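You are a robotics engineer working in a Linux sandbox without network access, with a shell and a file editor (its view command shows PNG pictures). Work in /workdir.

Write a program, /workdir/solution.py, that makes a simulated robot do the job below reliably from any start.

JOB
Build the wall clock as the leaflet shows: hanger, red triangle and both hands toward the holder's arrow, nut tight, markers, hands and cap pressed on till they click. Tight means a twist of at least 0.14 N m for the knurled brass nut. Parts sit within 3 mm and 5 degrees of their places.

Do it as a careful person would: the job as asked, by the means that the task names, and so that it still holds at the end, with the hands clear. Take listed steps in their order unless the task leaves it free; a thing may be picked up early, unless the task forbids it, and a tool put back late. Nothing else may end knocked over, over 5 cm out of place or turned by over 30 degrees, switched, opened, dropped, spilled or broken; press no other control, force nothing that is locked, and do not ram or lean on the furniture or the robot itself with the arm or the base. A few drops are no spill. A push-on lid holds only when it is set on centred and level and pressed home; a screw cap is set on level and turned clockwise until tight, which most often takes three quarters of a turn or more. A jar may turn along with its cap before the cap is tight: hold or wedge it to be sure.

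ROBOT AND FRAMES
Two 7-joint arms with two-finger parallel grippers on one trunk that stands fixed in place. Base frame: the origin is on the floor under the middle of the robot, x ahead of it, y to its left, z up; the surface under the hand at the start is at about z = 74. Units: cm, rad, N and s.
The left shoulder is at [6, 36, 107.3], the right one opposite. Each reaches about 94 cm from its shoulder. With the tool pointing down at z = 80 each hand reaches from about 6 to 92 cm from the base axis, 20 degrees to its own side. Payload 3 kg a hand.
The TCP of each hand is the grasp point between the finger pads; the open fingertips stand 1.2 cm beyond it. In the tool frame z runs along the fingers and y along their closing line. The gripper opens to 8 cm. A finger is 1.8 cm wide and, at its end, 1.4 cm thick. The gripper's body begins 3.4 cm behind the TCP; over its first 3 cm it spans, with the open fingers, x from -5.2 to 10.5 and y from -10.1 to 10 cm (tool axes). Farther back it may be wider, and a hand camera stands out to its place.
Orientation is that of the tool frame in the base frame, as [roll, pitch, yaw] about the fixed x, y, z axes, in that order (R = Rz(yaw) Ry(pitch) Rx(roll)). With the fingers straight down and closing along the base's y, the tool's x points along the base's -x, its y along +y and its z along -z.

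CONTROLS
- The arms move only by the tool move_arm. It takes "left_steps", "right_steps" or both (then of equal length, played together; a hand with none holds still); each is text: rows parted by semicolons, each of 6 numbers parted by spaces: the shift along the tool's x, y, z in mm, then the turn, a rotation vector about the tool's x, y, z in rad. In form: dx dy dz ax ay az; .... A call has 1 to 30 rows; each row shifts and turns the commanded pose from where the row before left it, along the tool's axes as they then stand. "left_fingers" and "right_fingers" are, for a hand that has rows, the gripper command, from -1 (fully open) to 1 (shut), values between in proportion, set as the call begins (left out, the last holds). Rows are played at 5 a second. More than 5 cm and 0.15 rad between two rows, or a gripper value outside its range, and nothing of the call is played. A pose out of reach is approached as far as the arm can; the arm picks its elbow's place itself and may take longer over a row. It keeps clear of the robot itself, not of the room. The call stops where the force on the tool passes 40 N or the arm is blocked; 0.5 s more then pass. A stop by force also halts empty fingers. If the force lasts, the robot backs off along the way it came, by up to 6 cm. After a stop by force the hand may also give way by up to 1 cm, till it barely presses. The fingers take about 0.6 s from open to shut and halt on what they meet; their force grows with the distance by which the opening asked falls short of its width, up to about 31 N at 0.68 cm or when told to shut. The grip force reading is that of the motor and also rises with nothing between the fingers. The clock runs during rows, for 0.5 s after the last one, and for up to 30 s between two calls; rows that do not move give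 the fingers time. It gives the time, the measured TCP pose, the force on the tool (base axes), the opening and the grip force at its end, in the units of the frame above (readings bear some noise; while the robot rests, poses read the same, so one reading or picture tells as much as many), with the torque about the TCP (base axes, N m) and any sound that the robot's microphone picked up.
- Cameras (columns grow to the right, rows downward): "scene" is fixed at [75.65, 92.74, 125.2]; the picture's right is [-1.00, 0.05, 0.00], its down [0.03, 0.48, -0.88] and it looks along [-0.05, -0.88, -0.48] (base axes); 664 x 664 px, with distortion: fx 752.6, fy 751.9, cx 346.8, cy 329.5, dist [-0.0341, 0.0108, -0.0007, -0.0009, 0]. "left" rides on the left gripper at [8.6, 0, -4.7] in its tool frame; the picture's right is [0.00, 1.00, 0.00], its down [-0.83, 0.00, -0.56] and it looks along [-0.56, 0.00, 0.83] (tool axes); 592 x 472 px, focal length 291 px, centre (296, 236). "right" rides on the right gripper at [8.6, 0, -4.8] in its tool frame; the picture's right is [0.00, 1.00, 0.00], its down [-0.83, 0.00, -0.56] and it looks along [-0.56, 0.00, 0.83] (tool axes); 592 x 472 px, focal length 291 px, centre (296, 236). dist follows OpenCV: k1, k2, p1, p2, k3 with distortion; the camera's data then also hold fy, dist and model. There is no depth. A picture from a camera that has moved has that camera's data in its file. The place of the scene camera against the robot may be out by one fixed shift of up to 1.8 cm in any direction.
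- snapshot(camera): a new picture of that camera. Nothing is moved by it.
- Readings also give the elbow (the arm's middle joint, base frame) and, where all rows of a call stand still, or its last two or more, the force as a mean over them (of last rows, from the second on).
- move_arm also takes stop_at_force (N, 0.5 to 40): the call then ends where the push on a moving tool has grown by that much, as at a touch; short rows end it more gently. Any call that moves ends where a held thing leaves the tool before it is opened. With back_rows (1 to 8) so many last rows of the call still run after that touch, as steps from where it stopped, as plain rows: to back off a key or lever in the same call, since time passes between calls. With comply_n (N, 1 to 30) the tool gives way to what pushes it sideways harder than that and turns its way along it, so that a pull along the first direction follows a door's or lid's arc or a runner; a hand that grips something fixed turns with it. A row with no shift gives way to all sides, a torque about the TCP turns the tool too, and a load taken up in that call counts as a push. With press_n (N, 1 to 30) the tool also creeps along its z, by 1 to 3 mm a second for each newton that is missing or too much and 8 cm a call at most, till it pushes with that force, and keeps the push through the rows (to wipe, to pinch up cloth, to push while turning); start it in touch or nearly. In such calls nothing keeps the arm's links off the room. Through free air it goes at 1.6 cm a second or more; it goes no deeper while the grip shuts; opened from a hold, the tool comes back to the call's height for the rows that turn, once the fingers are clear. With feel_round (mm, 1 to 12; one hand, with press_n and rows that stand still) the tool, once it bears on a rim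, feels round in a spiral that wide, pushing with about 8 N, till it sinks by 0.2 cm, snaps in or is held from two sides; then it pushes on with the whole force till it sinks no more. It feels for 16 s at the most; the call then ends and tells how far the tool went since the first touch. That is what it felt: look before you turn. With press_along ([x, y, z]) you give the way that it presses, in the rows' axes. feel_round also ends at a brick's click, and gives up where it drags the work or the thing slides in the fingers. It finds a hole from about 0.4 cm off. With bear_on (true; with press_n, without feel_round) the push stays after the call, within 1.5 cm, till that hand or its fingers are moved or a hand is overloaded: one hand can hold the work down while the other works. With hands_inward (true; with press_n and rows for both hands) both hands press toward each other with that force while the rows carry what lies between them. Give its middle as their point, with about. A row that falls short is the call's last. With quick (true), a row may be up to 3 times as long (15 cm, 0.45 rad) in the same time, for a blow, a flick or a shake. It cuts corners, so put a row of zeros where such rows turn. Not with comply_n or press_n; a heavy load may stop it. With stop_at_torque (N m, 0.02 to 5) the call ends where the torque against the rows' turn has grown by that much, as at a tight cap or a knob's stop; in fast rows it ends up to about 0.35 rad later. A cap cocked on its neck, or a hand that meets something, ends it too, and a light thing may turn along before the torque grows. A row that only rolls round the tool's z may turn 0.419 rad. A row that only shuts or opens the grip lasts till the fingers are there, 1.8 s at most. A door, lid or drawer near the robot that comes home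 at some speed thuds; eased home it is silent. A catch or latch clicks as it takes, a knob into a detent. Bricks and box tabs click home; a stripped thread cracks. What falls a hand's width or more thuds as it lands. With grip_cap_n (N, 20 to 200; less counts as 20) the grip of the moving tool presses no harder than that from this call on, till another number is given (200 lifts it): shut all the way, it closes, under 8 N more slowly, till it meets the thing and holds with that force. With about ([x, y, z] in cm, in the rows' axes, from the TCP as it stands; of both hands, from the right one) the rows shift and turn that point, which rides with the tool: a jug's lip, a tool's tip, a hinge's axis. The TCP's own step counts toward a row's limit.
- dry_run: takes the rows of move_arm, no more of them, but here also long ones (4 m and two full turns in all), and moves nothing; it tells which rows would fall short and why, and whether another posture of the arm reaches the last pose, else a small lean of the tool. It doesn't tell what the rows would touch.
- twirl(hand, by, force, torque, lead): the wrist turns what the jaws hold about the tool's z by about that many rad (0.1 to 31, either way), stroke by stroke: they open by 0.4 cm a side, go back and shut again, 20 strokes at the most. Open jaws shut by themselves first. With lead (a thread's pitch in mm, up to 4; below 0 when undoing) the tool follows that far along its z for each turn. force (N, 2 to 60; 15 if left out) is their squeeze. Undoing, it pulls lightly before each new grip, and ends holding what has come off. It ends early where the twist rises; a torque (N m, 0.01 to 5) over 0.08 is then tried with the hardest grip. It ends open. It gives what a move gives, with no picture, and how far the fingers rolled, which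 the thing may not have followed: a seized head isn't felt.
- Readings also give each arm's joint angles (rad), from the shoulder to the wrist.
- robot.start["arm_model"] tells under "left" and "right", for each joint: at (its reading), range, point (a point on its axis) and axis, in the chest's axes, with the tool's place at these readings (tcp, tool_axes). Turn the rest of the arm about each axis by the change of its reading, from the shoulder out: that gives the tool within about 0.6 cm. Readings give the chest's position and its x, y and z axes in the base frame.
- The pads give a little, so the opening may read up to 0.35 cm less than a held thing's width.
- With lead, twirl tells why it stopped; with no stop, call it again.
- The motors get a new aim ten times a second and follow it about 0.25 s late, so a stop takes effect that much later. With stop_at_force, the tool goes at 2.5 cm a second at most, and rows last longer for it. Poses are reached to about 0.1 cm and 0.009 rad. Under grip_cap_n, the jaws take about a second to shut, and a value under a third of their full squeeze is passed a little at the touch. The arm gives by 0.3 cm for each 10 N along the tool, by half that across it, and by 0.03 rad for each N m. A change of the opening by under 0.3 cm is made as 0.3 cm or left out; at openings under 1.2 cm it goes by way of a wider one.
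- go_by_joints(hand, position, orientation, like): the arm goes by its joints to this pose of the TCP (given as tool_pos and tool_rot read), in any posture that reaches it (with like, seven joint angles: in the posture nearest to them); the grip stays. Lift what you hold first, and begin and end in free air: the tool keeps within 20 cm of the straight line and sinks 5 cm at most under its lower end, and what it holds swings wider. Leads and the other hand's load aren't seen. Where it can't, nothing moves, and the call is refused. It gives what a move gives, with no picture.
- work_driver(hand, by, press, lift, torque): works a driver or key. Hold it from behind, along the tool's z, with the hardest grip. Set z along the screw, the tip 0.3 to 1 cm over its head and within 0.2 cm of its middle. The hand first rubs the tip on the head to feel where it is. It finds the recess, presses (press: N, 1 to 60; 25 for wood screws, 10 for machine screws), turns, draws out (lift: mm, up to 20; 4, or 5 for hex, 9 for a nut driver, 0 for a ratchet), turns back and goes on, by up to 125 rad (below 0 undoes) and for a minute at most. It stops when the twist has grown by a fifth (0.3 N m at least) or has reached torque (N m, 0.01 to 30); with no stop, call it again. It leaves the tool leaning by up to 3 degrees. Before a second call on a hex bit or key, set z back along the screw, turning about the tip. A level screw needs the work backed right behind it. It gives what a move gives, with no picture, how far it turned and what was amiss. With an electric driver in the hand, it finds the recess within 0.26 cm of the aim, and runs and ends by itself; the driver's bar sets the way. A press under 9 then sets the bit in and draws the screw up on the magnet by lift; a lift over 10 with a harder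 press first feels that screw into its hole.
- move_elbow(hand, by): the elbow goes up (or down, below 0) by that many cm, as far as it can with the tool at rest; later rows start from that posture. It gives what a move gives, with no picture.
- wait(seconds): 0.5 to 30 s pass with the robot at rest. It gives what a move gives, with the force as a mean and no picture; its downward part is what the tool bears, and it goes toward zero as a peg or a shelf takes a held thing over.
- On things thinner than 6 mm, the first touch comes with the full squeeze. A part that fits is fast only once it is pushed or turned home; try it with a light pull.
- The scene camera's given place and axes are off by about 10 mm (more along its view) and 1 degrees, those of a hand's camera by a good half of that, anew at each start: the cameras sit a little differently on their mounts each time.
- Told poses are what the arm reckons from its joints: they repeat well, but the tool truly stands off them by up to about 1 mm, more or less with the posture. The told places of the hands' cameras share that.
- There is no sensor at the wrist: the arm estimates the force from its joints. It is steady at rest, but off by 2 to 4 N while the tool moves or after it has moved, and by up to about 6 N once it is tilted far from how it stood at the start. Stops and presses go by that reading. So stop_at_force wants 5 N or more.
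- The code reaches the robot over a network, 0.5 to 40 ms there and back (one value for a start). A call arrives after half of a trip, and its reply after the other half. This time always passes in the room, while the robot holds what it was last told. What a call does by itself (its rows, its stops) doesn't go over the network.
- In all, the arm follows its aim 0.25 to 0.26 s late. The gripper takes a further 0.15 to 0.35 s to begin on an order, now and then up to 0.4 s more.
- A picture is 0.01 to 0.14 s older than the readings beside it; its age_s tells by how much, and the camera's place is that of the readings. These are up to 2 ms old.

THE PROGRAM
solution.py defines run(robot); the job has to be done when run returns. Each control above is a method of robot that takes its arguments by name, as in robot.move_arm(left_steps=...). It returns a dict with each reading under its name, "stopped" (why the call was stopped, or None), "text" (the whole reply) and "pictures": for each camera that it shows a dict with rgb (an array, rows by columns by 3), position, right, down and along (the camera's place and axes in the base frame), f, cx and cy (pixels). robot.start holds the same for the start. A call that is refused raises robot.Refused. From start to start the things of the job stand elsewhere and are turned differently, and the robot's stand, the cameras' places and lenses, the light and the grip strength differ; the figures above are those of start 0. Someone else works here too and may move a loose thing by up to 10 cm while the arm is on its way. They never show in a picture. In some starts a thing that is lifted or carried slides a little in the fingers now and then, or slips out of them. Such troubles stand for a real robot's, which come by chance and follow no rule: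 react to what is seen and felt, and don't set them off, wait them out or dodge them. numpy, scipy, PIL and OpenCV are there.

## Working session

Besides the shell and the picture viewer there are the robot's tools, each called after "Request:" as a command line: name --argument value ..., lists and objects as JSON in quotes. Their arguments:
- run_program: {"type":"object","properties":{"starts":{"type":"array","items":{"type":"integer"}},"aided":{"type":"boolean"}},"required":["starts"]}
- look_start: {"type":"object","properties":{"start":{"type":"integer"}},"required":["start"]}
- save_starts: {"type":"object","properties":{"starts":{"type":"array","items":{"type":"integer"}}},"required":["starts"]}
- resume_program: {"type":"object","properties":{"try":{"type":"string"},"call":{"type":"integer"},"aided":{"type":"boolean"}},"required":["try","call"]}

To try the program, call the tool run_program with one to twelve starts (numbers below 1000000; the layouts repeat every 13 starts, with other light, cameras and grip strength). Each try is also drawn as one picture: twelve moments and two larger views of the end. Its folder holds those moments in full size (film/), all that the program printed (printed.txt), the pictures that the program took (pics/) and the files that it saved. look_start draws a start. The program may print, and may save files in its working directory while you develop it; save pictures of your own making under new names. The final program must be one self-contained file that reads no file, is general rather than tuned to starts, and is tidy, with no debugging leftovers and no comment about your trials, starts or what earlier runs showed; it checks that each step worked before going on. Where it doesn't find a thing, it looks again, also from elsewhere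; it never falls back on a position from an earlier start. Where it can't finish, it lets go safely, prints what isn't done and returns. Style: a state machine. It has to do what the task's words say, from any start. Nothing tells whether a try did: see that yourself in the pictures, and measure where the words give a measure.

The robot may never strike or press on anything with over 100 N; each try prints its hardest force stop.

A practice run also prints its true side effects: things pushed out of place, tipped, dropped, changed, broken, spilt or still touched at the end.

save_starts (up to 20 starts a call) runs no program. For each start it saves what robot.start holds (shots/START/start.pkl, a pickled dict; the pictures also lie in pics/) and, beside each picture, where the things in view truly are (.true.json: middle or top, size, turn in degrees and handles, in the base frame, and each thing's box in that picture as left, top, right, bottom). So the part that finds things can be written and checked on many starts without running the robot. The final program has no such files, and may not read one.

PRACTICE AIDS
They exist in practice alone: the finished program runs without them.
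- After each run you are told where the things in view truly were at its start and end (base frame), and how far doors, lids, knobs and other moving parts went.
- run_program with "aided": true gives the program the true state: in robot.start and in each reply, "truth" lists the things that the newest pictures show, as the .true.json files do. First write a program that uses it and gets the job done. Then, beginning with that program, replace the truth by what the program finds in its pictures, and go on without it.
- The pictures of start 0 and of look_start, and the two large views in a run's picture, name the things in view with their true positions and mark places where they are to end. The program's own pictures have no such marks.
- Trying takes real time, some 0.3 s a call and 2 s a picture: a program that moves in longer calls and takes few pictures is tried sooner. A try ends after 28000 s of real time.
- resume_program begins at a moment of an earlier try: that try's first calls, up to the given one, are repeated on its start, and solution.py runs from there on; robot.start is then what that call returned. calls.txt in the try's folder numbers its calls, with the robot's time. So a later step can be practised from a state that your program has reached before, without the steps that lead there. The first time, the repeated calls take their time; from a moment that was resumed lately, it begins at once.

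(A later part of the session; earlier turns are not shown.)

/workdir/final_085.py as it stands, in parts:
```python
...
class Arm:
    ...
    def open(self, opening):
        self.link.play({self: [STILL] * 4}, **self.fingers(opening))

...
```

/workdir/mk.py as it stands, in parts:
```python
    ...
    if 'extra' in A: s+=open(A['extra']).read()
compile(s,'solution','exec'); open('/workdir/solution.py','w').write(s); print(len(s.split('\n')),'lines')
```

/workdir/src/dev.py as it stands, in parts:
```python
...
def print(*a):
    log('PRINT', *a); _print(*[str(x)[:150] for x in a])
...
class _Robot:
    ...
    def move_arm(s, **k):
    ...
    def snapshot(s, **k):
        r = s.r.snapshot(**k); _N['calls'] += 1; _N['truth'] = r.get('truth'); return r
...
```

Request:
resume_program --try "085_start3001" --call 308

```text
start 3001: the program ran to its end; ended at 780 s after 221 calls; force stops 0; side effects: none; picture: runs/086_start3001/film.png
truly, at the start (base frame, cm): clock movement middle [87.1, 37.5, 77.4], turned -15.0 degrees; red rubber spacer middle [81.3, -6.3, 75.8], turned -78.0 degrees; blue resin dial middle [65.7, 46.4, 80.5], turned -111.0 degrees; steel washer middle [82.6, -12.2, 75.7], turned -78.0 degrees; knurled brass nut middle [83.8, -18.0, 75.2], turned -78.0 degrees; large gold marker middle [62.6, -2.0, 75.6], turned -100.0 degrees; large gold marker middle [61.8, -6.1, 75.6], turned -100.0 degrees; large gold marker middle [66.9, -2.7, 75.6], turned -100.0 degrees; large gold marker middle [66.2, -6.9, 75.6], turned -100.0 degrees; small white marker middle [61.1, -10.3, 75.6], turned -100.0 degrees; small white marker middle [60.4, -14.4, 75.6], turned -100.0 degrees; small white marker middle [59.6, -18.5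, 75.6], turned -100.0 degrees; small white marker middle [58.9, -22.7, 75.6], turned -100.0 degrees; small white marker middle [65.4, -11.0, 75.6], turned -100.0 degrees; small white marker middle [64.7, -15.2, 75.6], turned -100.0 degrees; small white marker middle [64.0, -19.3, 75.6], turned -100.0 degrees
truly, at the end (base frame, cm): clock movement middle [74.2, 15.0, 78.3], turned -92.0 degrees; blue resin dial middle [72.9, 15.0, 77.8], turned -92.0 degrees; knurled brass nut middle [73.0, 15.0, 78.9], turned -90.0 degrees; large gold marker middle [62.6, -2.0, 75.6], turned -100.0 degrees; large gold marker middle [61.8, -6.1, 75.6], turned -100.0 degrees; large gold marker middle [66.9, -2.7, 75.6], turned -100.0 degrees; large gold marker middle [66.2, -6.9, 75.6], turned -100.0 degrees; small white marker middle [61.1, -10.3, 75.6], turned -100.0 degrees; small white marker middle [60.4, -14.4, 75.6], turned -100.0 degrees; small white marker middle [59.6, -18.5, 75.6], turned -100.0 degrees; small white marker middle [58.9, -22.7, 75.6], turned -100.0 degrees; small white marker middle [65.4, -11.0, 75.6], turned -100.0 degrees; small white marker middle [64.7, -15.2, 75.6], turned -100.0 degrees; small white marker middle [64.0, -19.3, 75.6], turned -100.0 degrees; small white marker middle [63.2, -23.4, 75.6], turned -100.0 degrees; short hour hand middle [76.1, -8.3, 75.2], turned -168.0 degrees
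grip 25.0 open jaws [ 0.05  0.11  0.07  0.03  0.08 -0.05]
1.96:0.13 1.99:0.18 2.03:0.16 2.05:0.18 2.06:0.23 2.08:0.25 2.06:0.23 2.06:0.13 2.03:0.00 1.99:0.01 1.94:-0.05 1.94:0.08 1.96:0.12 1.99:0.16 2.03:0.03 2.05:-0.03 2.06:-0.02 2.08:-0.05
```

```bash
cd /workdir && cat > tmp/probe_nut2.py <<'EOF'
import numpy as np
def run(robot):
    Z = "0 0 0 0 0 0"
    def twist(a, n=1, **k): return robot.move_arm(left_steps="; ".join([f"0 0 0 0 0 {a}"] * n + [Z] * 2), **k)
    def tz(n, s=0.5):
        v = [robot.wait(seconds=s)["left_wrist_torque"][2] for _ in range(n)]
        return np.mean(v), np.std(v)
    def shut(): return robot.move_arm(left_steps="; ".join([Z] * 8), left_fingers=1.0, grip_cap_n=32)
    def opn(): return robot.move_arm(left_steps="; ".join([Z] * 4), left_fingers=0.2)
    def yaws():
        T = robot.snapshot(camera="left")["truth"]
        return {t["name"].split()[-1]: t["yaw"] for t in T if t["name"].split()[-1] in ("nut", "dial", "movement")}
    print("left as", yaws(), "noise", np.round(tz(8), 3), np.round(tz(8, 4), 3))
    twist(-0.2); r = shut(); print("op", r["left_opening"])
    r = twist(-0.15, 8); print("undone", yaws(), r["left_opening"])
    for k in range(9):
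        r = twist(0.1, 3 if k == 0 else 2 if k < 2 else 1)
        r = twist(0.05)
        a, y = tz(14)[0], yaws(); opn(); b = tz(14)[0]; shut()
        print(k, y, "op", r["left_opening"], "twist %.3f" % (a - b))
    opn()
    robot.move_arm(left_steps="; ".join(["0 0 -15 0 0 0"] * 6)); robot.snapshot(camera="left")
EOF
cp tmp/probe_nut2.py solution.py
```

```text
(no output)
```

Request:
resume_program --try "085_start3001" --call 308 --aided true

```text
start 3001: the program ran to its end; ended at 918 s after 321 calls; force stops 0; side effects: none; picture: runs/087_start3001/film.png
truly, at the start (base frame, cm): clock movement middle [87.1, 37.5, 77.4], turned -15.0 degrees; red rubber spacer middle [81.3, -6.3, 75.8], turned -78.0 degrees; blue resin dial middle [65.7, 46.4, 80.5], turned -111.0 degrees; steel washer middle [82.6, -12.2, 75.7], turned -78.0 degrees; knurled brass nut middle [83.8, -18.0, 75.2], turned -78.0 degrees; large gold marker middle [62.6, -2.0, 75.6], turned -100.0 degrees; large gold marker middle [61.8, -6.1, 75.6], turned -100.0 degrees; large gold marker middle [66.9, -2.7, 75.6], turned -100.0 degrees; large gold marker middle [66.2, -6.9, 75.6], turned -100.0 degrees; small white marker middle [61.1, -10.3, 75.6], turned -100.0 degrees; small white marker middle [60.4, -14.4, 75.6], turned -100.0 degrees; small white marker middle [59.6, -18.5, 75.6], turned -100.0 degrees; small white marker middle [58.9, -22.7, 75.6], turned -100.0 degrees; small white marker middle [65.4, -11.0, 75.6], turned -100.0 degrees; small white marker middle [64.7, -15.2, 75.6], turned -100.0 degrees; small white marker middle [64.0, -19.3, 75.6], turned -100.0 degrees
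truly, at the end (base frame, cm): clock movement middle [74.2, 15.0, 78.3], turned -91.0 degrees; blue resin dial middle [72.9, 15.0, 77.8], turned -91.0 degrees; knurled brass nut middle [73.0, 15.0, 78.9], turned -84.0 degrees; large gold marker middle [62.6, -2.0, 75.6], turned -100.0 degrees; large gold marker middle [61.8, -6.1, 75.6], turned -100.0 degrees; large gold marker middle [66.9, -2.7, 75.6], turned -100.0 degrees; large gold marker middle [66.2, -6.9, 75.6], turned -100.0 degrees; small white marker middle [61.1, -10.3, 75.6], turned -100.0 degrees; small white marker middle [60.4, -14.4, 75.6], turned -100.0 degrees; small white marker middle [59.6, -18.5, 75.6], turned -100.0 degrees; small white marker middle [58.9, -22.7, 75.6], turned -100.0 degrees; small white marker middle [65.4, -11.0, 75.6], turned -100.0 degrees; small white marker middle [64.7, -15.2, 75.6], turned -100.0 degrees; small white marker middle [64.0, -19.3, 75.6], turned -100.0 degrees; small white marker middle [63.2, -23.4, 75.6], turned -100.0 degrees; short hour hand middle [76.1, -8.3, 75.2], turned -168.0 degrees
left as {'movement': -92.0, 'dial': -91.0, 'nut': -84.0} noise [0.078 0.012] [0.074 0.007]
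op 1.94
undone {'movement': -90.0, 'dial': -90.0, 'nut': -23.0} 1.94
0 {'movement': -90.0, 'dial': -90.0, 'nut': -43.0} op 1.94 twist 0.060
1 {'movement': -90.0, 'dial': -90.0, 'nut': -57.0} op 1.94 twist 0.051
2 {'movement': -90.0, 'dial': -90.0, 'nut': -64.0} op 1.94 twist 0.030
3 {'movement': -90.0, 'dial': -90.0, 'nut': -72.0} op 1.94 twist 0.070
4 {'movement': -91.0, 'dial': -91.0, 'nut': -80.0} op 1.96 twist 0.089
5 {'movement': -92.0, 'dial': -92.0, 'nut': -85.0} op 2.0 twist 0.101
6 {'movement': -92.0, 'dial': -92.0, 'nut': -85.0} op 2.06 twist 0.084
7 {'movement': -92.0, 'dial': -92.0, 'nut': -85.0} op 2.08 twist 0.025
8 {'movement': -91.0, 'dial': -91.0, 'nut': -85.0} op 2.05 twist -0.013
```

```bash
cd /workdir && grep -l -i "twirl" runs/*/calls.txt | head; grep -l "stop_at_torque" runs/*/solution.py | tr '\n' ' '; echo; grep -h -i "twirl" runs/*/printed.txt runs/*/log.txt 2>/dev/null | cut -c1-400 | head -12; echo; for f in $(grep -l "STATE tighten_nut" runs/*/log.txt); do echo -n "$(basename $(dirname $f)):$(awk '/STATE tighten_nut/{f=1} f&&/grip_cap_n=/{for(i=1;i<=NF;i++) if($i=="op"){print $(i+2); exit}}' $f) "; done; echo; ls runs | awk -F_ '{print $1}' | uniq -c | awk '{printf "%s(%s) ",$2,$1}'
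```

```text
runs/011_start0/calls.txt
runs/012_start0/calls.txt
runs/013_start0/calls.txt
runs/014_start0/calls.txt
runs/015_start0/calls.txt
runs/016_start0/calls.txt
runs/017_start0/calls.txt
runs/018_start0/calls.txt
runs/020_start0/solution.py runs/021_start0/solution.py runs/022_start0/solution.py runs/023_start0/solution.py runs/024_start0/solution.py runs/025_start0/solution.py runs/026_start0/solution.py runs/027_start14/solution.py runs/027_start15/solution.py runs/027_start16/solution.py runs/027_start17/solution.py runs/027_start18/solution.py runs/027_start19/solution.py runs/027_start20/solution.py runs/027_start21/solution.py runs/028_start0/solution.py runs/029_start17/solution.py runs/030_start17/solution.py runs/031_start14/solution.py runs/031_start15/solution.py runs/031_start16/solution.py runs/031_start18/solution.py runs/031_start19/solution.py runs/031_start21/solution.py runs/032_start19/solution.py runs/033_start14/solution.py runs/033_start15/solution.py runs/033_start16/solution.py runs/033_start18/solution.py runs/033_start19/solution.py runs/034_start16/solution.py runs/035_start13/solution.py runs/035_start20/solution.py runs/035_start22/solution.py runs/036_start13/solution.py runs/037_start13/solution.py runs/037_start15/solution.py runs/037_start20/solution.py runs/037_start23/solution.py runs/037_start24/solution.py 

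027_start14:16.4 027_start15:18.4 027_start17:19.1 027_start21:16.9 030_start17:18.5 031_start14:20.7 031_start16:17.4 031_start19:21.5 031_start21:17.6 033_start14:16.9 033_start15:19.3 033_start16:17.6 033_start18:17.2 033_start19:21.8 035_start13:18.8 037_start13:19.2 037_start15:19.1 037_start20:21.9 037_start23:17.2 037_start24:18.3 038_start20:22.3 039_start20:22.0 040_start23:20.7 043_start17:31.2 043_start20:22.3 043_start22:22.9 046_start20:22.2 051_start27:28.6 051_start28:30.2 051_start31:29.6 057_start32:26.9 057_start33:29.2 057_start34:31.1 057_start36:21.6 061_start33:28.4 062_start37:31.8 062_start38:32.5 062_start39:29.5 062_start40:34.6 062_start41:34.1 062_start42:29.3 062_start43:26.6 062_start44:29.0 067_start45:29.4 067_start46:31.6 067_start48:32.7 067_start49:32.0 067_start50:35.3 067_start51:33.6 067_start52:22.0 067_start53:31.6 067_start54:29.2 067_start55:20.7 067_start56:29.7 070_start57:29.0 070_start58:22.1 070_start59:29.0 070_start60:30.9 070_start61:24.0 070_start62:34.0 070_start63:30.4 070_start64:30.2 070_start65:33.7 070_start66:22.1 070_start67:24.9 070_start68:28.5 073_start111:30.1 077_start69:28.9 077_start70:25.9 077_start71:28.7 077_start73:24.5 077_start74:35.7 
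002(1) 003(1) 004(1) 005(1) 006(5) 007(1) 008(1) 009(1) 010(1) 011(1) 012(1) 013(1) 014(1) 015(1) 016(1) 017(1) 018(1) 019(12) 020(1) 021(1) 022(1) 023(1) 024(1) 025(1) 026(1) 027(8) 028(1) 029(1) 030(1) 031(6) 032(1) 033(5) 034(1) 035(3) 036(1) 037(5) 038(1) 039(1) 040(1) 041(1) 042(1) 043(5) 044(1) 045(1) 046(1) 047(1) 048(1) 049(1) 050(1) 051(4) 052(1) 053(1) 054(1) 055(1) 056(1) 057(4) 058(1) 059(1) 060(1) 061(1) 062(8) 063(1) 064(1) 065(1) 066(1) 067(12) 068(1) 069(1) 070(12) 071(1) 072(12) 073(2) 074(1) 075(1) 076(1) 077(6) 078(1) 079(1) 080(12) 081(12) 082(1) 083(12) 084(6) 085(12) 086(1) 087(1) 
```

```bash
cd /workdir && for r in 011 012 013 014 015 016 017 018 039_start20 040_start23 041 042; do d=$(ls -d runs/${r}* | head -1); echo "== $d"; cut -c1-420 $d/printed.txt | grep -v "^ *#" | tail -7; done 2>&1 | cut -c1-420 | head -90
```

```text
== runs/011_start0
== runs/012_start0
== runs/013_start0
== runs/014_start0
== runs/015_start0
== runs/016_start0
== runs/017_start0
== runs/018_start0
== runs/039_start20
not done: gold marker, gold marker, gold marker, gold marker, pressing the gold markers, white marker, white marker, white marker, white marker, white
== runs/040_start23
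not done: tightening the nut, gold marker, gold marker, gold marker, gold marker, pressing the gold markers, white marker, white marker, white marker,
== runs/041_start23
washer: injected drop
washer: the washer is not in the fingers
washer: the washer is not in the fingers
washer: the washer is not in the fingers
not done: nut, running the nut down, aligning the dial, tightening the nut, gold marker, gold marker, gold marker, gold marker, pressing the gold mark
== runs/042_start23
not done: washer, nut, running the nut down, aligning the dial, tightening the nut, gold marker, gold marker, gold marker, gold marker, pressing the g
```

```bash
cd /workdir && for d in runs/067_start55 runs/070_start58 runs/070_start62; do echo == $d; awk '/STATE tighten_nut/{f=1} /STATE find_part gold/{if(f) exit} f' $d/log.txt | grep -E "tz|FIT" | tail -22 | sed -E 's/.*#([0-9]+) l ([0-9]+).*tz ([-0-9.]+) op ([0-9.]+) ([0-9.]+).*/\2|\3|\4/' | cut -c1-140 | tr '\n' ' '; echo; done
```

```text
== runs/067_start55
3|0.07|1.95 3|0.27|1.95 3|0.23|1.95 4|0.03|3.16 13|-0.13|3.16 2|-0.15|3.16 8|0.03|2.07 3|-0.15|1.95 3|0.17|1.95 3|0.25|1.99 3|0.08|2.07 4|-0.05|3.24 4|-0.02|3.24 2|-0.05|3.24 8|-0.06|2.07 3|0.05|2.03 3|-0.03|1.95 3|0.24|1.99 3|0.07|2.07 4|0.02|3.24 5|-0.15|3.24    FIT sight [92] [72.92 14.9   4.34  0.11  0.02 -2.11] d [ 0.04  0.03  0.04  0.11  0.02 -0.93] 0.98 T dial [72.9, 15.0, 77.8] -92.0 0 
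== runs/070_start58
3|0.14|1.95 3|0.18|1.95 3|0.09|1.95 4|-0.11|3.16 13|0.04|3.16 2|0.03|3.16 8|-0.1|2.05 3|-0.08|1.98 3|0.14|1.95 3|0.11|1.98 3|0.2|2.05 4|0.16|3.16 4|-0.09|3.16 2|-0.08|3.16 8|-0.02|2.08 3|-0.04|2.05 3|-0.05|1.95 3|0.02|1.98 3|0.07|2.05 4|-0.03|3.16 5|-0.18|3.16    FIT sight [72] [72.98 15.03  4.36  0.06  0.06 -0.72] d [-0.01  0.04  0.06  0.06  0.06 -0.95] 0.97 T spacer [73.0, 15.0, 77.1] -72.0 0 
== runs/070_start62
13|0.01|3.23 2|0.06|3.23 8|0.09|2.04 3|0.01|1.96 3|0.27|1.93 3|0.4|1.94 3|0.22|1.95 3|0.2|1.97 3|0.35|2.04 4|0.04|3.25 5|-0.02|3.25 2|0.06|3.25 8|0.17|2.02 3|0.23|2.06 3|0.06|2.06 3|0.05|2.02 3|0.01|1.94 3|0.43|1.96 3|0.18|2.04 4|0.04|3.23 5|0.08|3.23    FIT sight [94] [73.03 15.08  4.4   0.05 -0.02 -1.24] d [ 0.01 -0.01  0.1   0.05 -0.02 -1.59] 0.98 T nut [73.0, 15.0, 78.9] -115.0 0 
```

```bash
cd /workdir && for r in 011 012 013 014 015 016 017 018; do d=$(ls -d runs/${r}* | head -1); echo "== $d: $(ls $d | tr '\n' ' ' | cut -c1-100)"; grep -n "twirl" $d/solution.py | cut -c1-200 | head -4; grep -h -i -E "twirl|twist|rolled" $d/*.txt | grep -v "s twirl$" | cut -c1-330 | head -4; done 2>&1 | head -70; grep -l -E "twist %|twist\b.*print|TORQ" runs/0[2-5]*/solution.py | head -20
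```

```text
== runs/011_start0: calls.txt film film.png log.txt n0.pkl n0.png n1.pkl n1.png n2.pkl n2.png n3.pkl n3.png n4.pkl n4.pn
129:        r=b.call('twirl',hand='left',by=6.28,force=15,lead=1.0,torque=.2); print(r['text']); b.sync('left')
fingers rolled: 6.283
fingers rolled: 6.283
fingers rolled: 6.283
fingers rolled: 6.283
== runs/012_start0: calls.txt d0.pkl d0.png film film.png k0_0.pkl k0_0.png k0_1.pkl k0_1.png k0_2.pkl k0_2.png k0_3.pkl
109:        r=b.call('twirl',hand='left',by=15,force=15,lead=.75,torque=.2); short(b); print([k for k in r if not k.startswith(('left','right'))]); b.sync('left')
    heard: thud | stops so far: 1, the hardest at 62 N | stopped: the force on the tool passed its limit at 62 N (the readings are from after the stop); the commanded pose is now the measured one | fingers rolled: 10.297 | strokes: 4 [73.14, 14.88, 80.54] [3.138, -0.003, 2.255] [0.03, 0.14, 0.02] 291.6
['stopped', 'text', 't', 'chest position', 'chest axes', 'heard', 'stops so far', 'fingers rolled', 'strokes', 'truth', 'pictures']
    stops so far: 1, the hardest at 62 N | fingers rolled: 8.116 | strokes: 4 | stopped: the grip shut on nothing [73.79, 13.82, 81.36] [3.128, 0.002, 1.169] [-0.01, 0.13, 0.13] 333.1
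['stopped', 'text', 't', 'chest position', 'chest axes', 'stops so far', 'fingers rolled', 'strokes', 'truth', 'pictures']
== runs/013_start0: calls.txt film film.png log.txt n1.pkl n1.png n2.pkl n2.png pics printed.txt solution.py 
108:    r=b.call('twirl',hand='left',by=8,force=15,lead=.75,torque=.2); short(b); b.sync('left')
    fingers rolled: 7.994 | strokes: 4 [73.0, 14.9, 79.73] [-3.138, -0.01, 1.41] [0.1, 0.06, 0.04] 284.9
== runs/014_start0: calls.txt film film.png log.txt n2.pkl n2.png pics printed.txt solution.py 
== runs/015_start0: calls.txt film film.png log.txt n2.pkl n2.png pics printed.txt solution.py 
116:    r=b.call('twirl',hand='left',by=3,force=15,lead=.75,torque=.2); print(b.extra()); b.sync('left');T=tr(b,'left','n2','nut','movement')
fingers rolled: 0.017 | strokes: 2 | stopped: the twist at the wrist rose to the torque asked for
== runs/016_start0: calls.txt film film.png k0_0.pkl k0_0.png k0_1.pkl k0_1.png k0_2.pkl k0_2.png k0_3.pkl k0_3.png k0_4
== runs/017_start0: calls.txt film film.png log.txt pics printed.txt q.pkl q.png solution.py 
== runs/018_start0: calls.txt cap0.pkl cap0.png cap1.pkl cap1.png cap2.pkl cap2.png cap3.pkl cap3.png cap4.pkl cap4.png 
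```

```bash
cd /workdir && for r in 013 014 015; do d=$(ls -d runs/${r}* | head -1); echo "== $d"; sed -n '100,140p' $d/solution.py | cut -c1-220 | tail -24; cut -c1-230 $d/log.txt | tail -34; done 2>&1 | head -170
```

```text
== runs/013_start0
    for h in SH: b.sync(h)
    return b
def tr(b,cam,name,*what):
    r=b.shot(cam,name); T=[t for t in r['truth'] if any(w in t['name'] for w in what)]
    print('   truth',[(t['name'],t['centre'],t['size'],t['yaw'],t['tilt'],t['foot_top_z']) for t in T]); return T
def short(b): print('   ',b.extra(),b.last['left_tool_pos'],b.last['left_tool_rot'],b.last['left_wrist_torque'],b.last['t'])
def run(robot):
    b=resumed(robot)
    r=b.call('twirl',hand='left',by=8,force=15,lead=.75,torque=.2); short(b); b.sync('left')
    T=tr(b,'left','n1','nut','resin','movement','washer')
    print(b.ang['left'],b.last['left_joint angles'])
    p=b.cmd['left'][0]
    b.go('left',p,4.3,0)
    b.go('left',p,hold=4,fingers=1); print(b.last['left_wrist_torque'])
    for k in range(28):
        b.go('left',p,4.3-.15*(k+1),0,hold=2); print('      torque',b.last['left_wrist_torque'])
        if k%4==3 or abs(b.last['left_wrist_torque'][2])>.2: T=tr(b,'left','n2','nut','resin','movement')
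        if b.last['stopped'] or abs(b.last['left_wrist_torque'][2])>.4: break
l go [73.   14.9  79.73] [2.2 0.  0. ] err [-0.01  0.03 -0.04] 0.0039 str 61.8 None F [0.9, 0.4, 1.3] op 2.07 31.0 t 310.4 
      torque [0.18, 0.17, 0.07]
l go [73.   14.9  79.73] [2.05 0.   0.  ] err [-0.01  0.05 -0.04] 0.0053 str 61.8 None F [1.1, 1.4, 2.2] op 2.07 31.0 t 311.7 
      torque [-0.07, 0.06, -0.03]
l go [73.   14.9  79.73] [1.9 0.  0. ] err [-0.02  0.03 -0.05] 0.0041 str 61.8 None F [1.1, 2.4, 1.0] op 2.07 30.8 t 313.1 
      torque [-0.01, 0.09, 0.02]
   truth [('clock movement', [74.1, 14.9, 78.3], [5.6, 8.0, 6.7], -90.0, 0, [74.9, 81.6]), ('blue resin dial', [72.9, 14.9, 77.8], [19.0, 19.0, 1.0], -67.0, 0, [77.3, 78.3]), ('knurled brass nut', [72.9, 14.9, 78.9], [2.2, 2.2, 0.
l go [73.   14.9  79.73] [1.75 0.   0.  ] err [-0.02  0.04 -0.05] 0.0059 str 61.8 None F [1.7, 2.4, 1.8] op 2.07 31.3 t 314.4 
      torque [-0.05, 0.24, -0.08]
l go [73.   14.9  79.73] [1.6 0.  0. ] err [-0.01  0.04 -0.05] 0.0054 str 61.8 None F [1.9, 2.9, 1.6] op 2.07 30.7 t 315.7 
      torque [0.04, 0.33, 0.05]
l go [73.   14.9  79.73] [1.45 0.   0.  ] err [-0.05  0.08 -0.04] 0.0011 str 61.8 None F [2.0, 0.9, 0.9] op 2.07 31.4 t 317.8 
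      torque [0.06, 0.24, -0.01]
l go [73.   14.9  79.73] [1.3 0.  0. ] err [-0.04  0.04 -0.02] 0.0090 str 61.8 None F [1.3, 2.7, 1.3] op 2.07 30.6 t 319.1 
      torque [0.09, 0.09, -0.04]
   truth [('clock movement', [74.1, 14.9, 78.3], [5.6, 8.0, 6.7], -90.0, 0, [74.9, 81.7]), ('blue resin dial', [72.9, 14.9, 77.8], [19.0, 19.0, 1.0], -67.0, 0, [77.3, 78.4]), ('knurled brass nut', [72.9, 14.9, 78.9], [2.2, 2.2, 0.
l go [73.   14.9  79.73] [1.15 0.   0.  ] err [-0.04  0.05 -0.03] 0.0039 str 61.8 None F [1.5, 3.8, 1.7] op 2.07 31.1 t 320.4 
      torque [-0.05, 0.16, 0.07]
l go [73.   14.9  79.73] [1. 0. 0.] err [-0.04  0.04 -0.01] 0.0065 str 61.8 None F [1.9, 3.8, 0.9] op 2.07 30.9 t 321.7 
      torque [0.04, 0.15, 0.05]
l go [73.   14.9  79.73] [0.85 0.   0.  ] err [-0.03  0.03 -0.01] 0.0073 str 61.8 None F [1.0, 2.9, 1.7] op 2.07 30.9 t 323.0 
      torque [0.09, 0.11, 0.05]
l go [73.   14.9  79.73] [0.7 0.  0. ] err [-0.03  0.04 -0.02] 0.0047 str 61.8 None F [1.2, 3.0, 0.5] op 2.07 31.3 t 324.3 
      torque [0.22, 0.1, -0.04]
   truth [('clock movement', [74.1, 14.9, 78.3], [5.6, 8.0, 6.7], -90.0, 0, [74.9, 81.7]), ('blue resin dial', [72.9, 14.9, 77.8], [19.0, 19.0, 1.0], -67.0, 0, [77.3, 78.4]), ('knurled brass nut', [72.9, 14.9, 78.9], [2.2, 2.2, 0.
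l go [73.   14.9  79.73] [0.55 0.   0.  ] err [-0.02  0.03 -0.02] 0.0051 str 61.8 None F [0.5, 2.3, 0.3] op 2.07 31.0 t 325.7 
      torque [-0.14, 0.1, 0.05]
l go [73.   14.9  79.73] [0.4 0.  0. ] err [ 0.02  0.06 -0.02] 0.0075 str 61.8 None F [3.5, 4.3, 1.8] op 2.07 30.9 t 327.0 
      torque [-0.03, 0.1, 0.2]
l go [73.   14.9  79.73] [0.25 0.   0.  ] err [ 0.03  0.09 -0.02] 0.0062 str 61.8 None F [3.1, 3.8, 1.6] op 2.07 30.8 t 328.3 
      torque [-0.04, 0.03, 0.15]
l go [73.   14.9  79.73] [0.1 0.  0. ] err [ 0.02  0.09 -0.01] 0.0063 str 61.8 None F [1.4, 4.0, 2.2] op 2.07 31.1 t 329.6 
      torque [0.04, 0.22, 0.09]
   truth [('clock movement', [74.2, 15.0, 78.3], [5.6, 8.0, 6.7], -92.0, 0, [74.9, 81.7]), ('blue resin dial', [72.9, 15.0, 77.8], [19.0, 19.0, 1.0], -69.0, 0, [77.3, 78.4]), ('knurled brass nut', [73.0, 15.0, 78.9], [2.2, 2.2, 0.
== runs/014_start0
    for h in SH: b.sync(h)
    return b
def tr(b,cam,name,*what):
    r=b.shot(cam,name); T=[t for t in r['truth'] if any(w in t['name'] for w in what)]
    print('   truth',[(t['name'],t['centre'],t['size'],t['yaw'],t['tilt'],t['foot_top_z']) for t in T]); return T
def tq(b,n=4):
    v=[b.call('wait',seconds=.5)['left_wrist_torque'][2] for _ in range(n)]; return v
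def run(robot):
    b=resumed(robot)
    p=b.cmd['left'][0]
    print(tq(b))
    b.go('left',p,hold=4,fingers=fo(3.2)); print(tq(b))
    b.go('left',p+Z*.25,4.3,0); p=b.cmd['left'][0]; print(tq(b))
    b.go('left',p,hold=7,fingers=1,grip_cap_n=20); print(tq(b))
    for k in range(30):
        b.go('left',p,4.3-.1*(k+1),0,hold=2); print('      torque',tq(b,2))
        if k%3==2: T=tr(b,'left','n2','nut','movement')
        if b.last['stopped']: break
    b.go('left',p,hold=4,fingers=fo(3.2)); print(tq(b))
      torque [0.03, 0.05]
l go [73.02 15.   79.98] [2.5 0.  0. ] err [-0.03 -0.11  0.11] 0.0042 str 61.8 None F [2.0, 0.6, 1.0] op 2.01 16.3 t 415.1 
      torque [0.04, 0.07]
   truth [('clock movement', [74.1, 14.9, 78.3], [5.6, 8.0, 6.7], -90.0, 0, [74.9, 81.6]), ('knurled brass nut', [72.9, 14.9, 78.9], [2.2, 2.2, 0.8], -65.0, 0, [78.5, 79.3])]
l go [73.02 15.   79.98] [2.4 0.  0. ] err [-0.02 -0.11  0.11] 0.0037 str 61.8 None F [1.5, 0.5, 0.8] op 1.95 17.8 t 418.8 
      torque [0.14, 0.1]
l go [73.02 15.   79.98] [2.3 0.  0. ] err [ 0.01 -0.01  0.1 ] 0.0047 str 61.8 None F [2.4, 2.4, 1.0] op 1.98 17.7 t 421.9 
      torque [0.15, 0.15]
l go [73.02 15.   79.98] [2.2 0.  0. ] err [ 0.01 -0.01  0.1 ] 0.0073 str 61.8 None F [3.1, 3.7, 0.3] op 2.01 19.1 t 425.0 
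      torque [0.2, 0.2]
   truth [('clock movement', [74.2, 15.0, 78.3], [5.6, 8.0, 6.7], -92.0, 0, [74.9, 81.6]), ('knurled brass nut', [73.0, 15.0, 78.9], [2.2, 2.2, 0.8], -67.0, 0, [78.5, 79.3])]
l go [73.02 15.   79.98] [2.1 0.  0. ] err [ 0.   -0.01  0.1 ] 0.0072 str 61.8 None F [1.1, 4.1, 1.2] op 2.07 18.5 t 428.7 
      torque [0.03, 0.02]
l go [73.02 15.   79.98] [2. 0. 0.] err [ 0.   -0.03  0.11] 0.0037 str 61.8 None F [3.4, 4.5, 0.6] op 2.1 18.4 t 431.8 
      torque [0.13, 0.13]
l go [73.02 15.   79.98] [1.9 0.  0. ] err [ 0.04 -0.11  0.11] 0.0074 str 61.8 None F [5.5, 2.1, 1.1] op 2.1 19.1 t 434.9 
      torque [0.08, 0.08]
   truth [('clock movement', [74.2, 15.0, 78.3], [5.6, 8.0, 6.7], -91.0, 0, [74.9, 81.6]), ('knurled brass nut', [73.0, 15.0, 78.9], [2.2, 2.2, 0.8], -67.0, 0, [78.5, 79.3])]
l go [73.02 15.   79.98] [1.8 0.  0. ] err [ 0.02 -0.1   0.11] 0.0048 str 61.8 None F [1.8, 1.5, 0.4] op 2.07 18.2 t 438.1 
      torque [0.1, 0.1]
l go [73.02 15.   79.98] [1.7 0.  0. ] err [ 0.   -0.07  0.11] 0.0034 str 61.8 None F [1.3, 2.5, 1.6] op 2.01 16.8 t 441.2 
      torque [0.11, 0.13]
l go [73.02 15.   79.98] [1.6 0.  0. ] err [ 0.   -0.09  0.11] 0.0043 str 61.8 None F [1.5, 0.2, 0.9] op 1.95 17.7 t 444.9 
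      torque [0.02, -0.01]
   truth [('clock movement', [74.2, 15.0, 78.3], [5.6, 8.0, 6.7], -91.0, 0, [74.9, 81.6]), ('knurled brass nut', [73.0, 15.0, 78.9], [2.2, 2.2, 0.8], -67.0, 0, [78.5, 79.3])]
l go [73.02 15.   79.98] [1.5 0.  0. ] err [ 0.01 -0.02  0.11] 0.0051 str 61.8 None F [1.3, 3.2, 1.5] op 1.98 17.8 t 448.0 
      torque [0.07, 0.04]
l go [73.02 15.   79.98] [1.4 0.  0. ] err [-0.01 -0.12  0.12] 0.0011 str 61.8 None F [0.8, 0.9, 0.9] op 2.01 20.3 t 451.1 
      torque [0.09, 0.09]
l go [73.02 15.   79.98] [1.3 0.  0. ] err [-0.04 -0.06  0.13] 0.0086 str 61.8 None F [2.2, -0.4, 1.4] op 2.07 18.4 t 454.8 
      torque [0.01, 0.02]
   truth [('clock movement', [74.2, 15.0, 78.3], [5.6, 8.0, 6.7], -92.0, 0, [74.9, 81.6]), ('knurled brass nut', [73.0, 15.0, 78.9], [2.2, 2.2, 0.8], -68.0, 0, [78.5, 79.3])]
l go [73.02 15.   79.98] [1.3 0.  0. ] err [-0.04 -0.06  0.13] 0.0086 str 61.8 None F [1.2, 0.0, 1.5] op 3.18 0.0 t 459.2 
[-0.02, -0.01, -0.02, -0.02]
== runs/015_start0
    for h in SH: b.sync(h)
    return b
def tr(b,cam,name,*what):
    r=b.shot(cam,name); T=[t for t in r['truth'] if any(w in t['name'] for w in what)]
    print('   truth',[(t['name'],t['centre'],t['size'],t['yaw'],t['tilt'],t['foot_top_z']) for t in T]); return T
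def run(robot):
    b=resumed(robot)
    p=np.array([73.02,15,79.9])
    b.go('left',p,4.3,0)
    b.go('left',p,hold=7,fingers=1,grip_cap_n=20)
    b.go('left',p,hold=4,fingers=1,grip_cap_n=200)
    for k in range(30):
        b.go('left',p,4.3-.1*(k+1),0,hold=2); print('      torque',b.last['left_wrist_torque'][2])
        if k%3==2: T=tr(b,'left','n2','nut','movement')
        if b.last['stopped']: break
    b.go('left',p,hold=4,fingers=fo(3.2))
    r=b.call('twirl',hand='left',by=3,force=15,lead=.75,torque=.2); print(b.extra()); b.sync('left');T=tr(b,'left','n2','nut','movement')
    b.go('left',p+Z*10,step=2)
      torque 0.22
   truth [('clock movement', [74.2, 15.0, 78.3], [5.6, 8.0, 6.7], -92.0, 0, [74.9, 81.6]), ('knurled brass nut', [73.0, 15.0, 78.9], [2.2, 2.2, 0.8], -81.0, 0, [78.5, 79.3])]
l go [73.02 15.   79.9 ] [2.4 0.  0. ] err [ 0.02  0.   -0.09] 0.0039 str 61.8 None F [1.4, 4.6, 0.8] op 2.07 29.7 t 491.1 
      torque 0.12
l go [73.02 15.   79.9 ] [2.3 0.  0. ] err [-0.03 -0.1  -0.09] 0.0082 str 61.8 None F [1.7, 3.0, 2.2] op 2.04 28.6 t 492.2 
      torque 0.04
l go [73.02 15.   79.9 ] [2.2 0.  0. ] err [-0.03 -0.14 -0.09] 0.0074 str 61.8 None F [1.3, 0.8, 2.0] op 1.98 26.3 t 493.3 
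      torque -0.05
   truth [('clock movement', [74.1, 14.9, 78.3], [5.6, 8.0, 6.7], -90.0, 0, [74.9, 81.6]), ('knurled brass nut', [72.9, 14.9, 78.9], [2.2, 2.2, 0.8], -79.0, 0, [78.5, 79.3])]
l go [73.02 15.   79.9 ] [2.1 0.  0. ] err [ 0.03 -0.04 -0.06] 0.0043 str 61.8 None F [4.7, 2.3, 1.7] op 1.98 26.2 t 494.4 
      torque 0.3
l go [73.02 15.   79.9 ] [2. 0. 0.] err [ 0.01 -0.02 -0.06] 0.0084 str 61.8 None F [3.4, 2.9, 1.4] op 2.01 27.6 t 495.5 
      torque 0.29
l go [73.02 15.   79.9 ] [1.9 0.  0. ] err [ 0.02 -0.04 -0.06] 0.0069 str 61.8 None F [4.4, 0.0, 1.1] op 2.07 28.8 t 496.6 
      torque 0.3
   truth [('clock movement', [74.2, 15.0, 78.3], [5.6, 8.0, 6.7], -92.0, 0, [74.9, 81.6]), ('knurled brass nut', [73.0, 15.0, 78.9], [2.2, 2.2, 0.8], -82.0, 0, [78.5, 79.3])]
l go [73.02 15.   79.9 ] [1.8 0.  0. ] err [ 0.01 -0.04 -0.06] 0.0108 str 61.8 None F [4.9, 2.2, 0.7] op 2.1 29.3 t 497.8 
      torque 0.23
l go [73.02 15.   79.9 ] [1.7 0.  0. ] err [ 0.01 -0.05 -0.04] 0.0072 str 61.8 None F [4.2, 2.1, 1.0] op 2.1 29.9 t 498.9 
      torque 0.13
l go [73.02 15.   79.9 ] [1.6 0.  0. ] err [ 0.   -0.08 -0.05] 0.0096 str 61.8 None F [5.4, 2.5, 1.4] op 2.07 29.7 t 500.0 
      torque 0.12
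   truth [('clock movement', [74.2, 15.0, 78.3], [5.6, 8.0, 6.7], -92.0, 0, [74.9, 81.6]), ('knurled brass nut', [73.0, 15.0, 78.9], [2.2, 2.2, 0.8], -82.0, 0, [78.5, 79.3])]
l go [73.02 15.   79.9 ] [1.5 0.  0. ] err [ 0.   -0.11 -0.06] 0.0037 str 61.8 None F [1.6, 0.1, 3.3] op 2.04 28.8 t 501.2 
      torque 0.08
l go [73.02 15.   79.9 ] [1.4 0.  0. ] err [-0.02 -0.14 -0.06] 0.0092 str 61.8 None F [1.7, 1.0, 2.5] op 1.98 26.3 t 502.3 
      torque 0.03
l go [73.02 15.   79.9 ] [1.3 0.  0. ] err [-0.03 -0.11 -0.06] 0.0045 str 61.8 None F [-0.1, 0.7, 2.4] op 1.98 26.3 t 503.4 
      torque 0.25
   truth [('clock movement', [74.2, 15.0, 78.3], [5.6, 8.0, 6.7], -92.0, 0, [74.9, 81.6]), ('knurled brass nut', [73.0, 15.0, 78.9], [2.2, 2.2, 0.8], -82.0, 0, [78.5, 79.3])]
l go [73.02 15.   79.9 ] [1.3 0.  0. ] err [-0.03 -0.11 -0.06] 0.0076 str 61.8 None F [2.0, -0.4, 0.8] op 3.18 0.1 t 505.3 
fingers rolled: 0.017 | strokes: 2 | stopped: the twist at the wrist rose to the torque asked for
   truth [('clock movement', [74.2, 15.0, 78.3], [5.6, 8.0, 6.7], -92.0, 0, [74.9, 81.6]), ('knurled brass nut', [73.0, 15.0, 78.9], [2.2, 2.2, 0.8], -82.0, 0, [78.5, 79.3])]
l go [73.02 15.   89.9 ] [1.29 0.   0.  ] err [-0.04  0.04 -0.06] 0.0004 str 61.5 None F [2.3, -0.3, -0.3] op 3.18 0.0 t 518.7 
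```

```bash
cd /workdir && cat > tmp/probe_nut3.py <<'EOF'
import numpy as np
def run(robot):
    Z = "0 0 0 0 0 0"
    def twist(a, n=1, rest=2, **k): return robot.move_arm(left_steps="; ".join([f"0 0 0 0 0 {a}"] * n + [Z] * rest), **k)
    def tz(n, s=0.5): return np.array([robot.wait(seconds=s)["left_wrist_torque"][2] for _ in range(n)])
    def shut(f=32): return robot.move_arm(left_steps="; ".join([Z] * 8), left_fingers=1.0, grip_cap_n=f)
    def opn(): return robot.move_arm(left_steps="; ".join([Z] * 4), left_fingers=0.2)
    def rel():
        T = {t["name"].split()[-1]: t["yaw"] for t in robot.snapshot(camera="left")["truth"]}
        return T["nut"] - T["dial"]
    print("left as", rel())
    twist(-0.2)
    for extra in (-0.5, -0.3, -0.2, -0.1, -0.05, 0.0, 0.05, 0.1, 0.15, 0.2):
        shut(200); twist(-0.15, 8); opn(); shut(32)
        r = twist((1.2 + extra) / 10, 10, rest=0)
        a = tz(5); y = rel(); opn(); b = tz(3)
        print(extra, "rel", y, "op", r["left_opening"], "F", r["left_grasp_force"], "end %.2f" % (r["left_wrist_torque"][2] - b.mean()), np.round(a - b.mean(), 2), "zero %.2f" % b.mean())
        shut(200); twist(-extra / 2, 2); opn()
    robot.move_arm(left_steps="; ".join(["0 0 -15 0 0 0"] * 6))
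EOF
cp tmp/probe_nut3.py solution.py
```

```text
(no output)
```

Request:
resume_program --try "085_start3001" --call 308 --aided true

```text
start 3001: the program ran to its end; ended at 833 s after 183 calls; force stops 0; side effects: none; picture: runs/088_start3001/film.png
truly, at the start (base frame, cm): clock movement middle [87.1, 37.5, 77.4], turned -15.0 degrees; red rubber spacer middle [81.3, -6.3, 75.8], turned -78.0 degrees; blue resin dial middle [65.7, 46.4, 80.5], turned -111.0 degrees; steel washer middle [82.6, -12.2, 75.7], turned -78.0 degrees; knurled brass nut middle [83.8, -18.0, 75.2], turned -78.0 degrees; large gold marker middle [62.6, -2.0, 75.6], turned -100.0 degrees; large gold marker middle [61.8, -6.1, 75.6], turned -100.0 degrees; large gold marker middle [66.9, -2.7, 75.6], turned -100.0 degrees; large gold marker middle [66.2, -6.9, 75.6], turned -100.0 degrees; small white marker middle [61.1, -10.3, 75.6], turned -100.0 degrees; small white marker middle [60.4, -14.4, 75.6], turned -100.0 degrees; small white marker middle [59.6, -18.5, 75.6], turned -100.0 degrees; small white marker middle [58.9, -22.7, 75.6], turned -100.0 degrees; small white marker middle [65.4, -11.0, 75.6], turned -100.0 degrees; small white marker middle [64.7, -15.2, 75.6], turned -100.0 degrees; small white marker middle [64.0, -19.3, 75.6], turned -100.0 degrees
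truly, at the end (base frame, cm): clock movement middle [74.2, 15.0, 78.3], turned -89.0 degrees; blue resin dial middle [72.9, 15.0, 77.8], turned -88.0 degrees; steel washer middle [72.9, 15.0, 78.4], turned -48.0 degrees; knurled brass nut middle [73.0, 15.0, 78.9], turned -82.0 degrees; large gold marker middle [62.6, -2.0, 75.6], turned -100.0 degrees; large gold marker middle [61.8, -6.1, 75.6], turned -100.0 degrees; large gold marker middle [66.9, -2.7, 75.6], turned -100.0 degrees; large gold marker middle [66.2, -6.9, 75.6], turned -100.0 degrees; small white marker middle [61.1, -10.3, 75.6], turned -100.0 degrees; small white marker middle [60.4, -14.4, 75.6], turned -100.0 degrees; small white marker middle [59.6, -18.5, 75.6], turned -100.0 degrees; small white marker middle [58.9, -22.7, 75.6], turned -100.0 degrees; small white marker middle [65.4, -11.0, 75.6], turned -100.0 degrees; small white marker middle [64.7, -15.2, 75.6], turned -100.0 degrees; small white marker middle [64.0, -19.3, 75.6], turned -100.0 degrees; small white marker middle [63.2, -23.4, 75.6], turned -100.0 degrees
left as 7.0
-0.5 rel 28.0 op 1.94 F 24.7 end 0.12 [0.05 0.04 0.01 0.03 0.04] zero 0.10
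-0.3 rel 19.0 op 1.94 F 25.5 end 0.19 [0.15 0.07 0.08 0.07 0.06] zero 0.13
-0.2 rel 14.0 op 1.96 F 25.4 end 0.23 [0.14 0.11 0.08 0.08 0.07] zero -0.10
-0.1 rel 10.0 op 1.98 F 24.7 end 0.22 [0.12 0.1  0.07 0.08 0.07] zero 0.10
-0.05 rel 9.0 op 1.98 F 24.5 end 0.21 [0.16 0.08 0.13 0.08 0.16] zero 0.05
0.0 rel 8.0 op 2.02 F 24.6 end 0.24 [0.12 0.08 0.07 0.12 0.11] zero 0.21
0.05 rel 9.0 op 2.04 F 24.9 end 0.20 [0.16 0.08 0.11 0.11 0.08] zero 0.07
0.1 rel 8.0 op 2.06 F 25.4 end 0.14 [0.1  0.08 0.15 0.09 0.12] zero 0.08
0.15 rel 7.0 op 2.06 F 25.4 end 0.15 [0.06 0.07 0.03 0.07 0.05] zero 0.06
0.2 rel 6.0 op 2.08 F 24.8 end 0.12 [0.13 0.09 0.06 0.08 0.05] zero 0.03
```

```bash
cd /workdir && cat > tmp/probe_nut4.py <<'EOF'
import numpy as np
def run(robot):
    Z = "0 0 0 0 0 0"
    def twist(a, n=1, rest=2, **k): return robot.move_arm(left_steps="; ".join([f"0 0 0 0 0 {a}"] * n + [Z] * rest), **k)
    def tz(n, s=0.5): return np.array([robot.wait(seconds=s)["left_wrist_torque"][2] for _ in range(n)])
    def shut(f=32): return robot.move_arm(left_steps="; ".join([Z] * 8), left_fingers=1.0, grip_cap_n=f)
    def opn(): return robot.move_arm(left_steps="; ".join([Z] * 4), left_fingers=0.2)
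    def rel():
        T = {t["name"].split()[-1]: t["yaw"] for t in robot.snapshot(camera="left")["truth"]}
        return T["nut"] - T["dial"]
    def sample(angle):
        r = twist(angle / 5, 5, rest=0)
        a = tz(2); opn(); b = robot.wait(seconds=2)["left_wrist_torque"][2]
        return np.r_[r["left_wrist_torque"][2], a] - b, r["left_opening"]
    twist(-0.2)
    S = []
    for k in range(10):
        twist(-0.3, 2); S.append(sample(0.6)[0])
    print("open", np.round(np.mean(S, 0), 3), np.round(np.std(S, 0), 3))
    shut(200); twist(-0.15, 10); opn()
    for ahead in (0, 0.35, 0.2, 0.15, 0.1, 0.1):
        twist(-0.01, 1); shut(200); twist(0.01 + ahead / 4 - 0.0075, 4); opn()
        S = []
        for k in range(8):
            if k: shut(200); twist(-0.15, 4); opn()
            shut(32); s, op = sample(0.6); S.append(s)
        y = rel(); shut(200); twist(-0.15, 4); opn()
        print("rel", y, "op", op, np.round(np.mean(S, 0), 3), np.round(np.std(S, 0), 3))
    robot.move_arm(left_steps="; ".join(["0 0 -15 0 0 0"] * 6))
EOF
cp tmp/probe_nut4.py solution.py
```

```text
(no output)
```

Request:
resume_program --try "085_start3001" --call 308 --aided true

```text
start 3001: the program ran to its end; ended at 1488 s after 527 calls; force stops 0; side effects: none; picture: runs/089_start3001/film.png
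truly, at the start (base frame, cm): clock movement middle [87.1, 37.5, 77.4], turned -15.0 degrees; red rubber spacer middle [81.3, -6.3, 75.8], turned -78.0 degrees; blue resin dial middle [65.7, 46.4, 80.5], turned -111.0 degrees; steel washer middle [82.6, -12.2, 75.7], turned -78.0 degrees; knurled brass nut middle [83.8, -18.0, 75.2], turned -78.0 degrees; large gold marker middle [62.6, -2.0, 75.6], turned -100.0 degrees; large gold marker middle [61.8, -6.1, 75.6], turned -100.0 degrees; large gold marker middle [66.9, -2.7, 75.6], turned -100.0 degrees; large gold marker middle [66.2, -6.9, 75.6], turned -100.0 degrees; small white marker middle [61.1, -10.3, 75.6], turned -100.0 degrees; small white marker middle [60.4, -14.4, 75.6], turned -100.0 degrees; small white marker middle [59.6, -18.5, 75.6], turned -100.0 degrees; small white marker middle [58.9, -22.7, 75.6], turned -100.0 degrees; small white marker middle [65.4, -11.0, 75.6], turned -100.0 degrees; small white marker middle [64.7, -15.2, 75.6], turned -100.0 degrees; small white marker middle [64.0, -19.3, 75.6], turned -100.0 degrees
truly, at the end (base frame, cm): clock movement middle [74.2, 15.0, 78.3], turned -88.0 degrees; blue resin dial middle [72.9, 15.0, 77.8], turned -88.0 degrees; steel washer middle [72.9, 15.0, 78.4], turned -48.0 degrees; knurled brass nut middle [73.0, 15.0, 78.9], turned -79.0 degrees; large gold marker middle [62.6, -2.0, 75.6], turned -100.0 degrees; large gold marker middle [61.8, -6.1, 75.6], turned -100.0 degrees; large gold marker middle [66.9, -2.7, 75.6], turned -100.0 degrees; large gold marker middle [66.2, -6.9, 75.6], turned -100.0 degrees; small white marker middle [61.1, -10.3, 75.6], turned -100.0 degrees; small white marker middle [60.4, -14.4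, 75.6], turned -100.0 degrees; small white marker middle [59.6, -18.5, 75.6], turned -100.0 degrees; small white marker middle [58.9, -22.7, 75.6], turned -100.0 degrees; small white marker middle [65.4, -11.0, 75.6], turned -100.0 degrees; small white marker middle [64.7, -15.2, 75.6], turned -100.0 degrees; small white marker middle [64.0, -19.3, 75.6], turned -100.0 degrees; small white marker middle [63.2, -23.4, 75.6], turned -100.0 degrees
open [ 0.008 -0.003  0.006] [0.015 0.014 0.014]
rel 33.0 op 1.94 [0.13  0.084 0.064] [0.042 0.038 0.028]
rel 15.0 op 1.94 [0.19  0.124 0.097] [0.032 0.047 0.033]
rel 8.0 op 2.0 [0.222 0.141 0.095] [0.024 0.04  0.034]
rel 7.0 op 2.06 [0.13  0.068 0.06 ] [0.03  0.032 0.048]
rel 8.0 op 2.08 [0.091 0.042 0.045] [0.02  0.022 0.048]
rel 8.0 op 2.06 [0.049 0.029 0.024] [0.034 0.033 0.027]
```

```bash
cd /workdir && diff <(sed -n '/def tighten_nut/,/def inspect/p' runs/067_start55/solution.py) <(sed -n '/def tighten_nut/,/def inspect/p' final_085.py); awk '/STATE tighten_nut/{f=1} /STATE find_part gold/{if(f) exit} f' runs/067_start55/log.txt | grep "tz" | tail -3 | cut -c1-120
python - <<'EOF'
s=open('/workdir/tmp/probe_nut4.py').read()
a=s.index("    twist(-0.2)\n"); b=s.index('    robot.move_arm(left_steps="; ".join(["0 0 -15')
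s=s[:a]+'''    print("left as", rel())
    twist(-0.2); shut(200); twist(-0.15, 12); opn()
    for ahead in (0, 0.45, 0.35, 0.2, 0.1, 0.08):
        twist(-0.01, 1); shut(200); twist(0.01 + ahead / 4 - 0.0075, 4); opn()
        S = []
        for k in range(4):
            if k: shut(200); twist(-0.15, 4); opn()
            grip = shut(32)["left_grasp_force"]; s, op = sample(0.6); S.append(s)
        y = rel(); shut(200); twist(-0.15, 4); opn()
        print("grip", grip, "rel", y, "op", op, np.round(np.mean(S, 0), 3), np.round(np.std(S, 0), 3))
'''+s[b:]
open('/workdir/tmp/probe_nut5.py','w').write(s); open('/workdir/solution.py','w').write(s)
EOF
```

```text
   #367 l 3 [72.9  14.9   5.92] F [ 1.1 -2.8 -0.7] tz 0.07 op 2.07 21.1
   #368 l 4 [72.83 14.92  5.93] F [-1.4 -2.  -0.2] tz 0.02 op 3.24 0.1 left=0.2
   #369 l 5 [72.85 14.87 10.95] F [-1.  -2.  -2.3] tz -0.15 op 3.24 0.1
```

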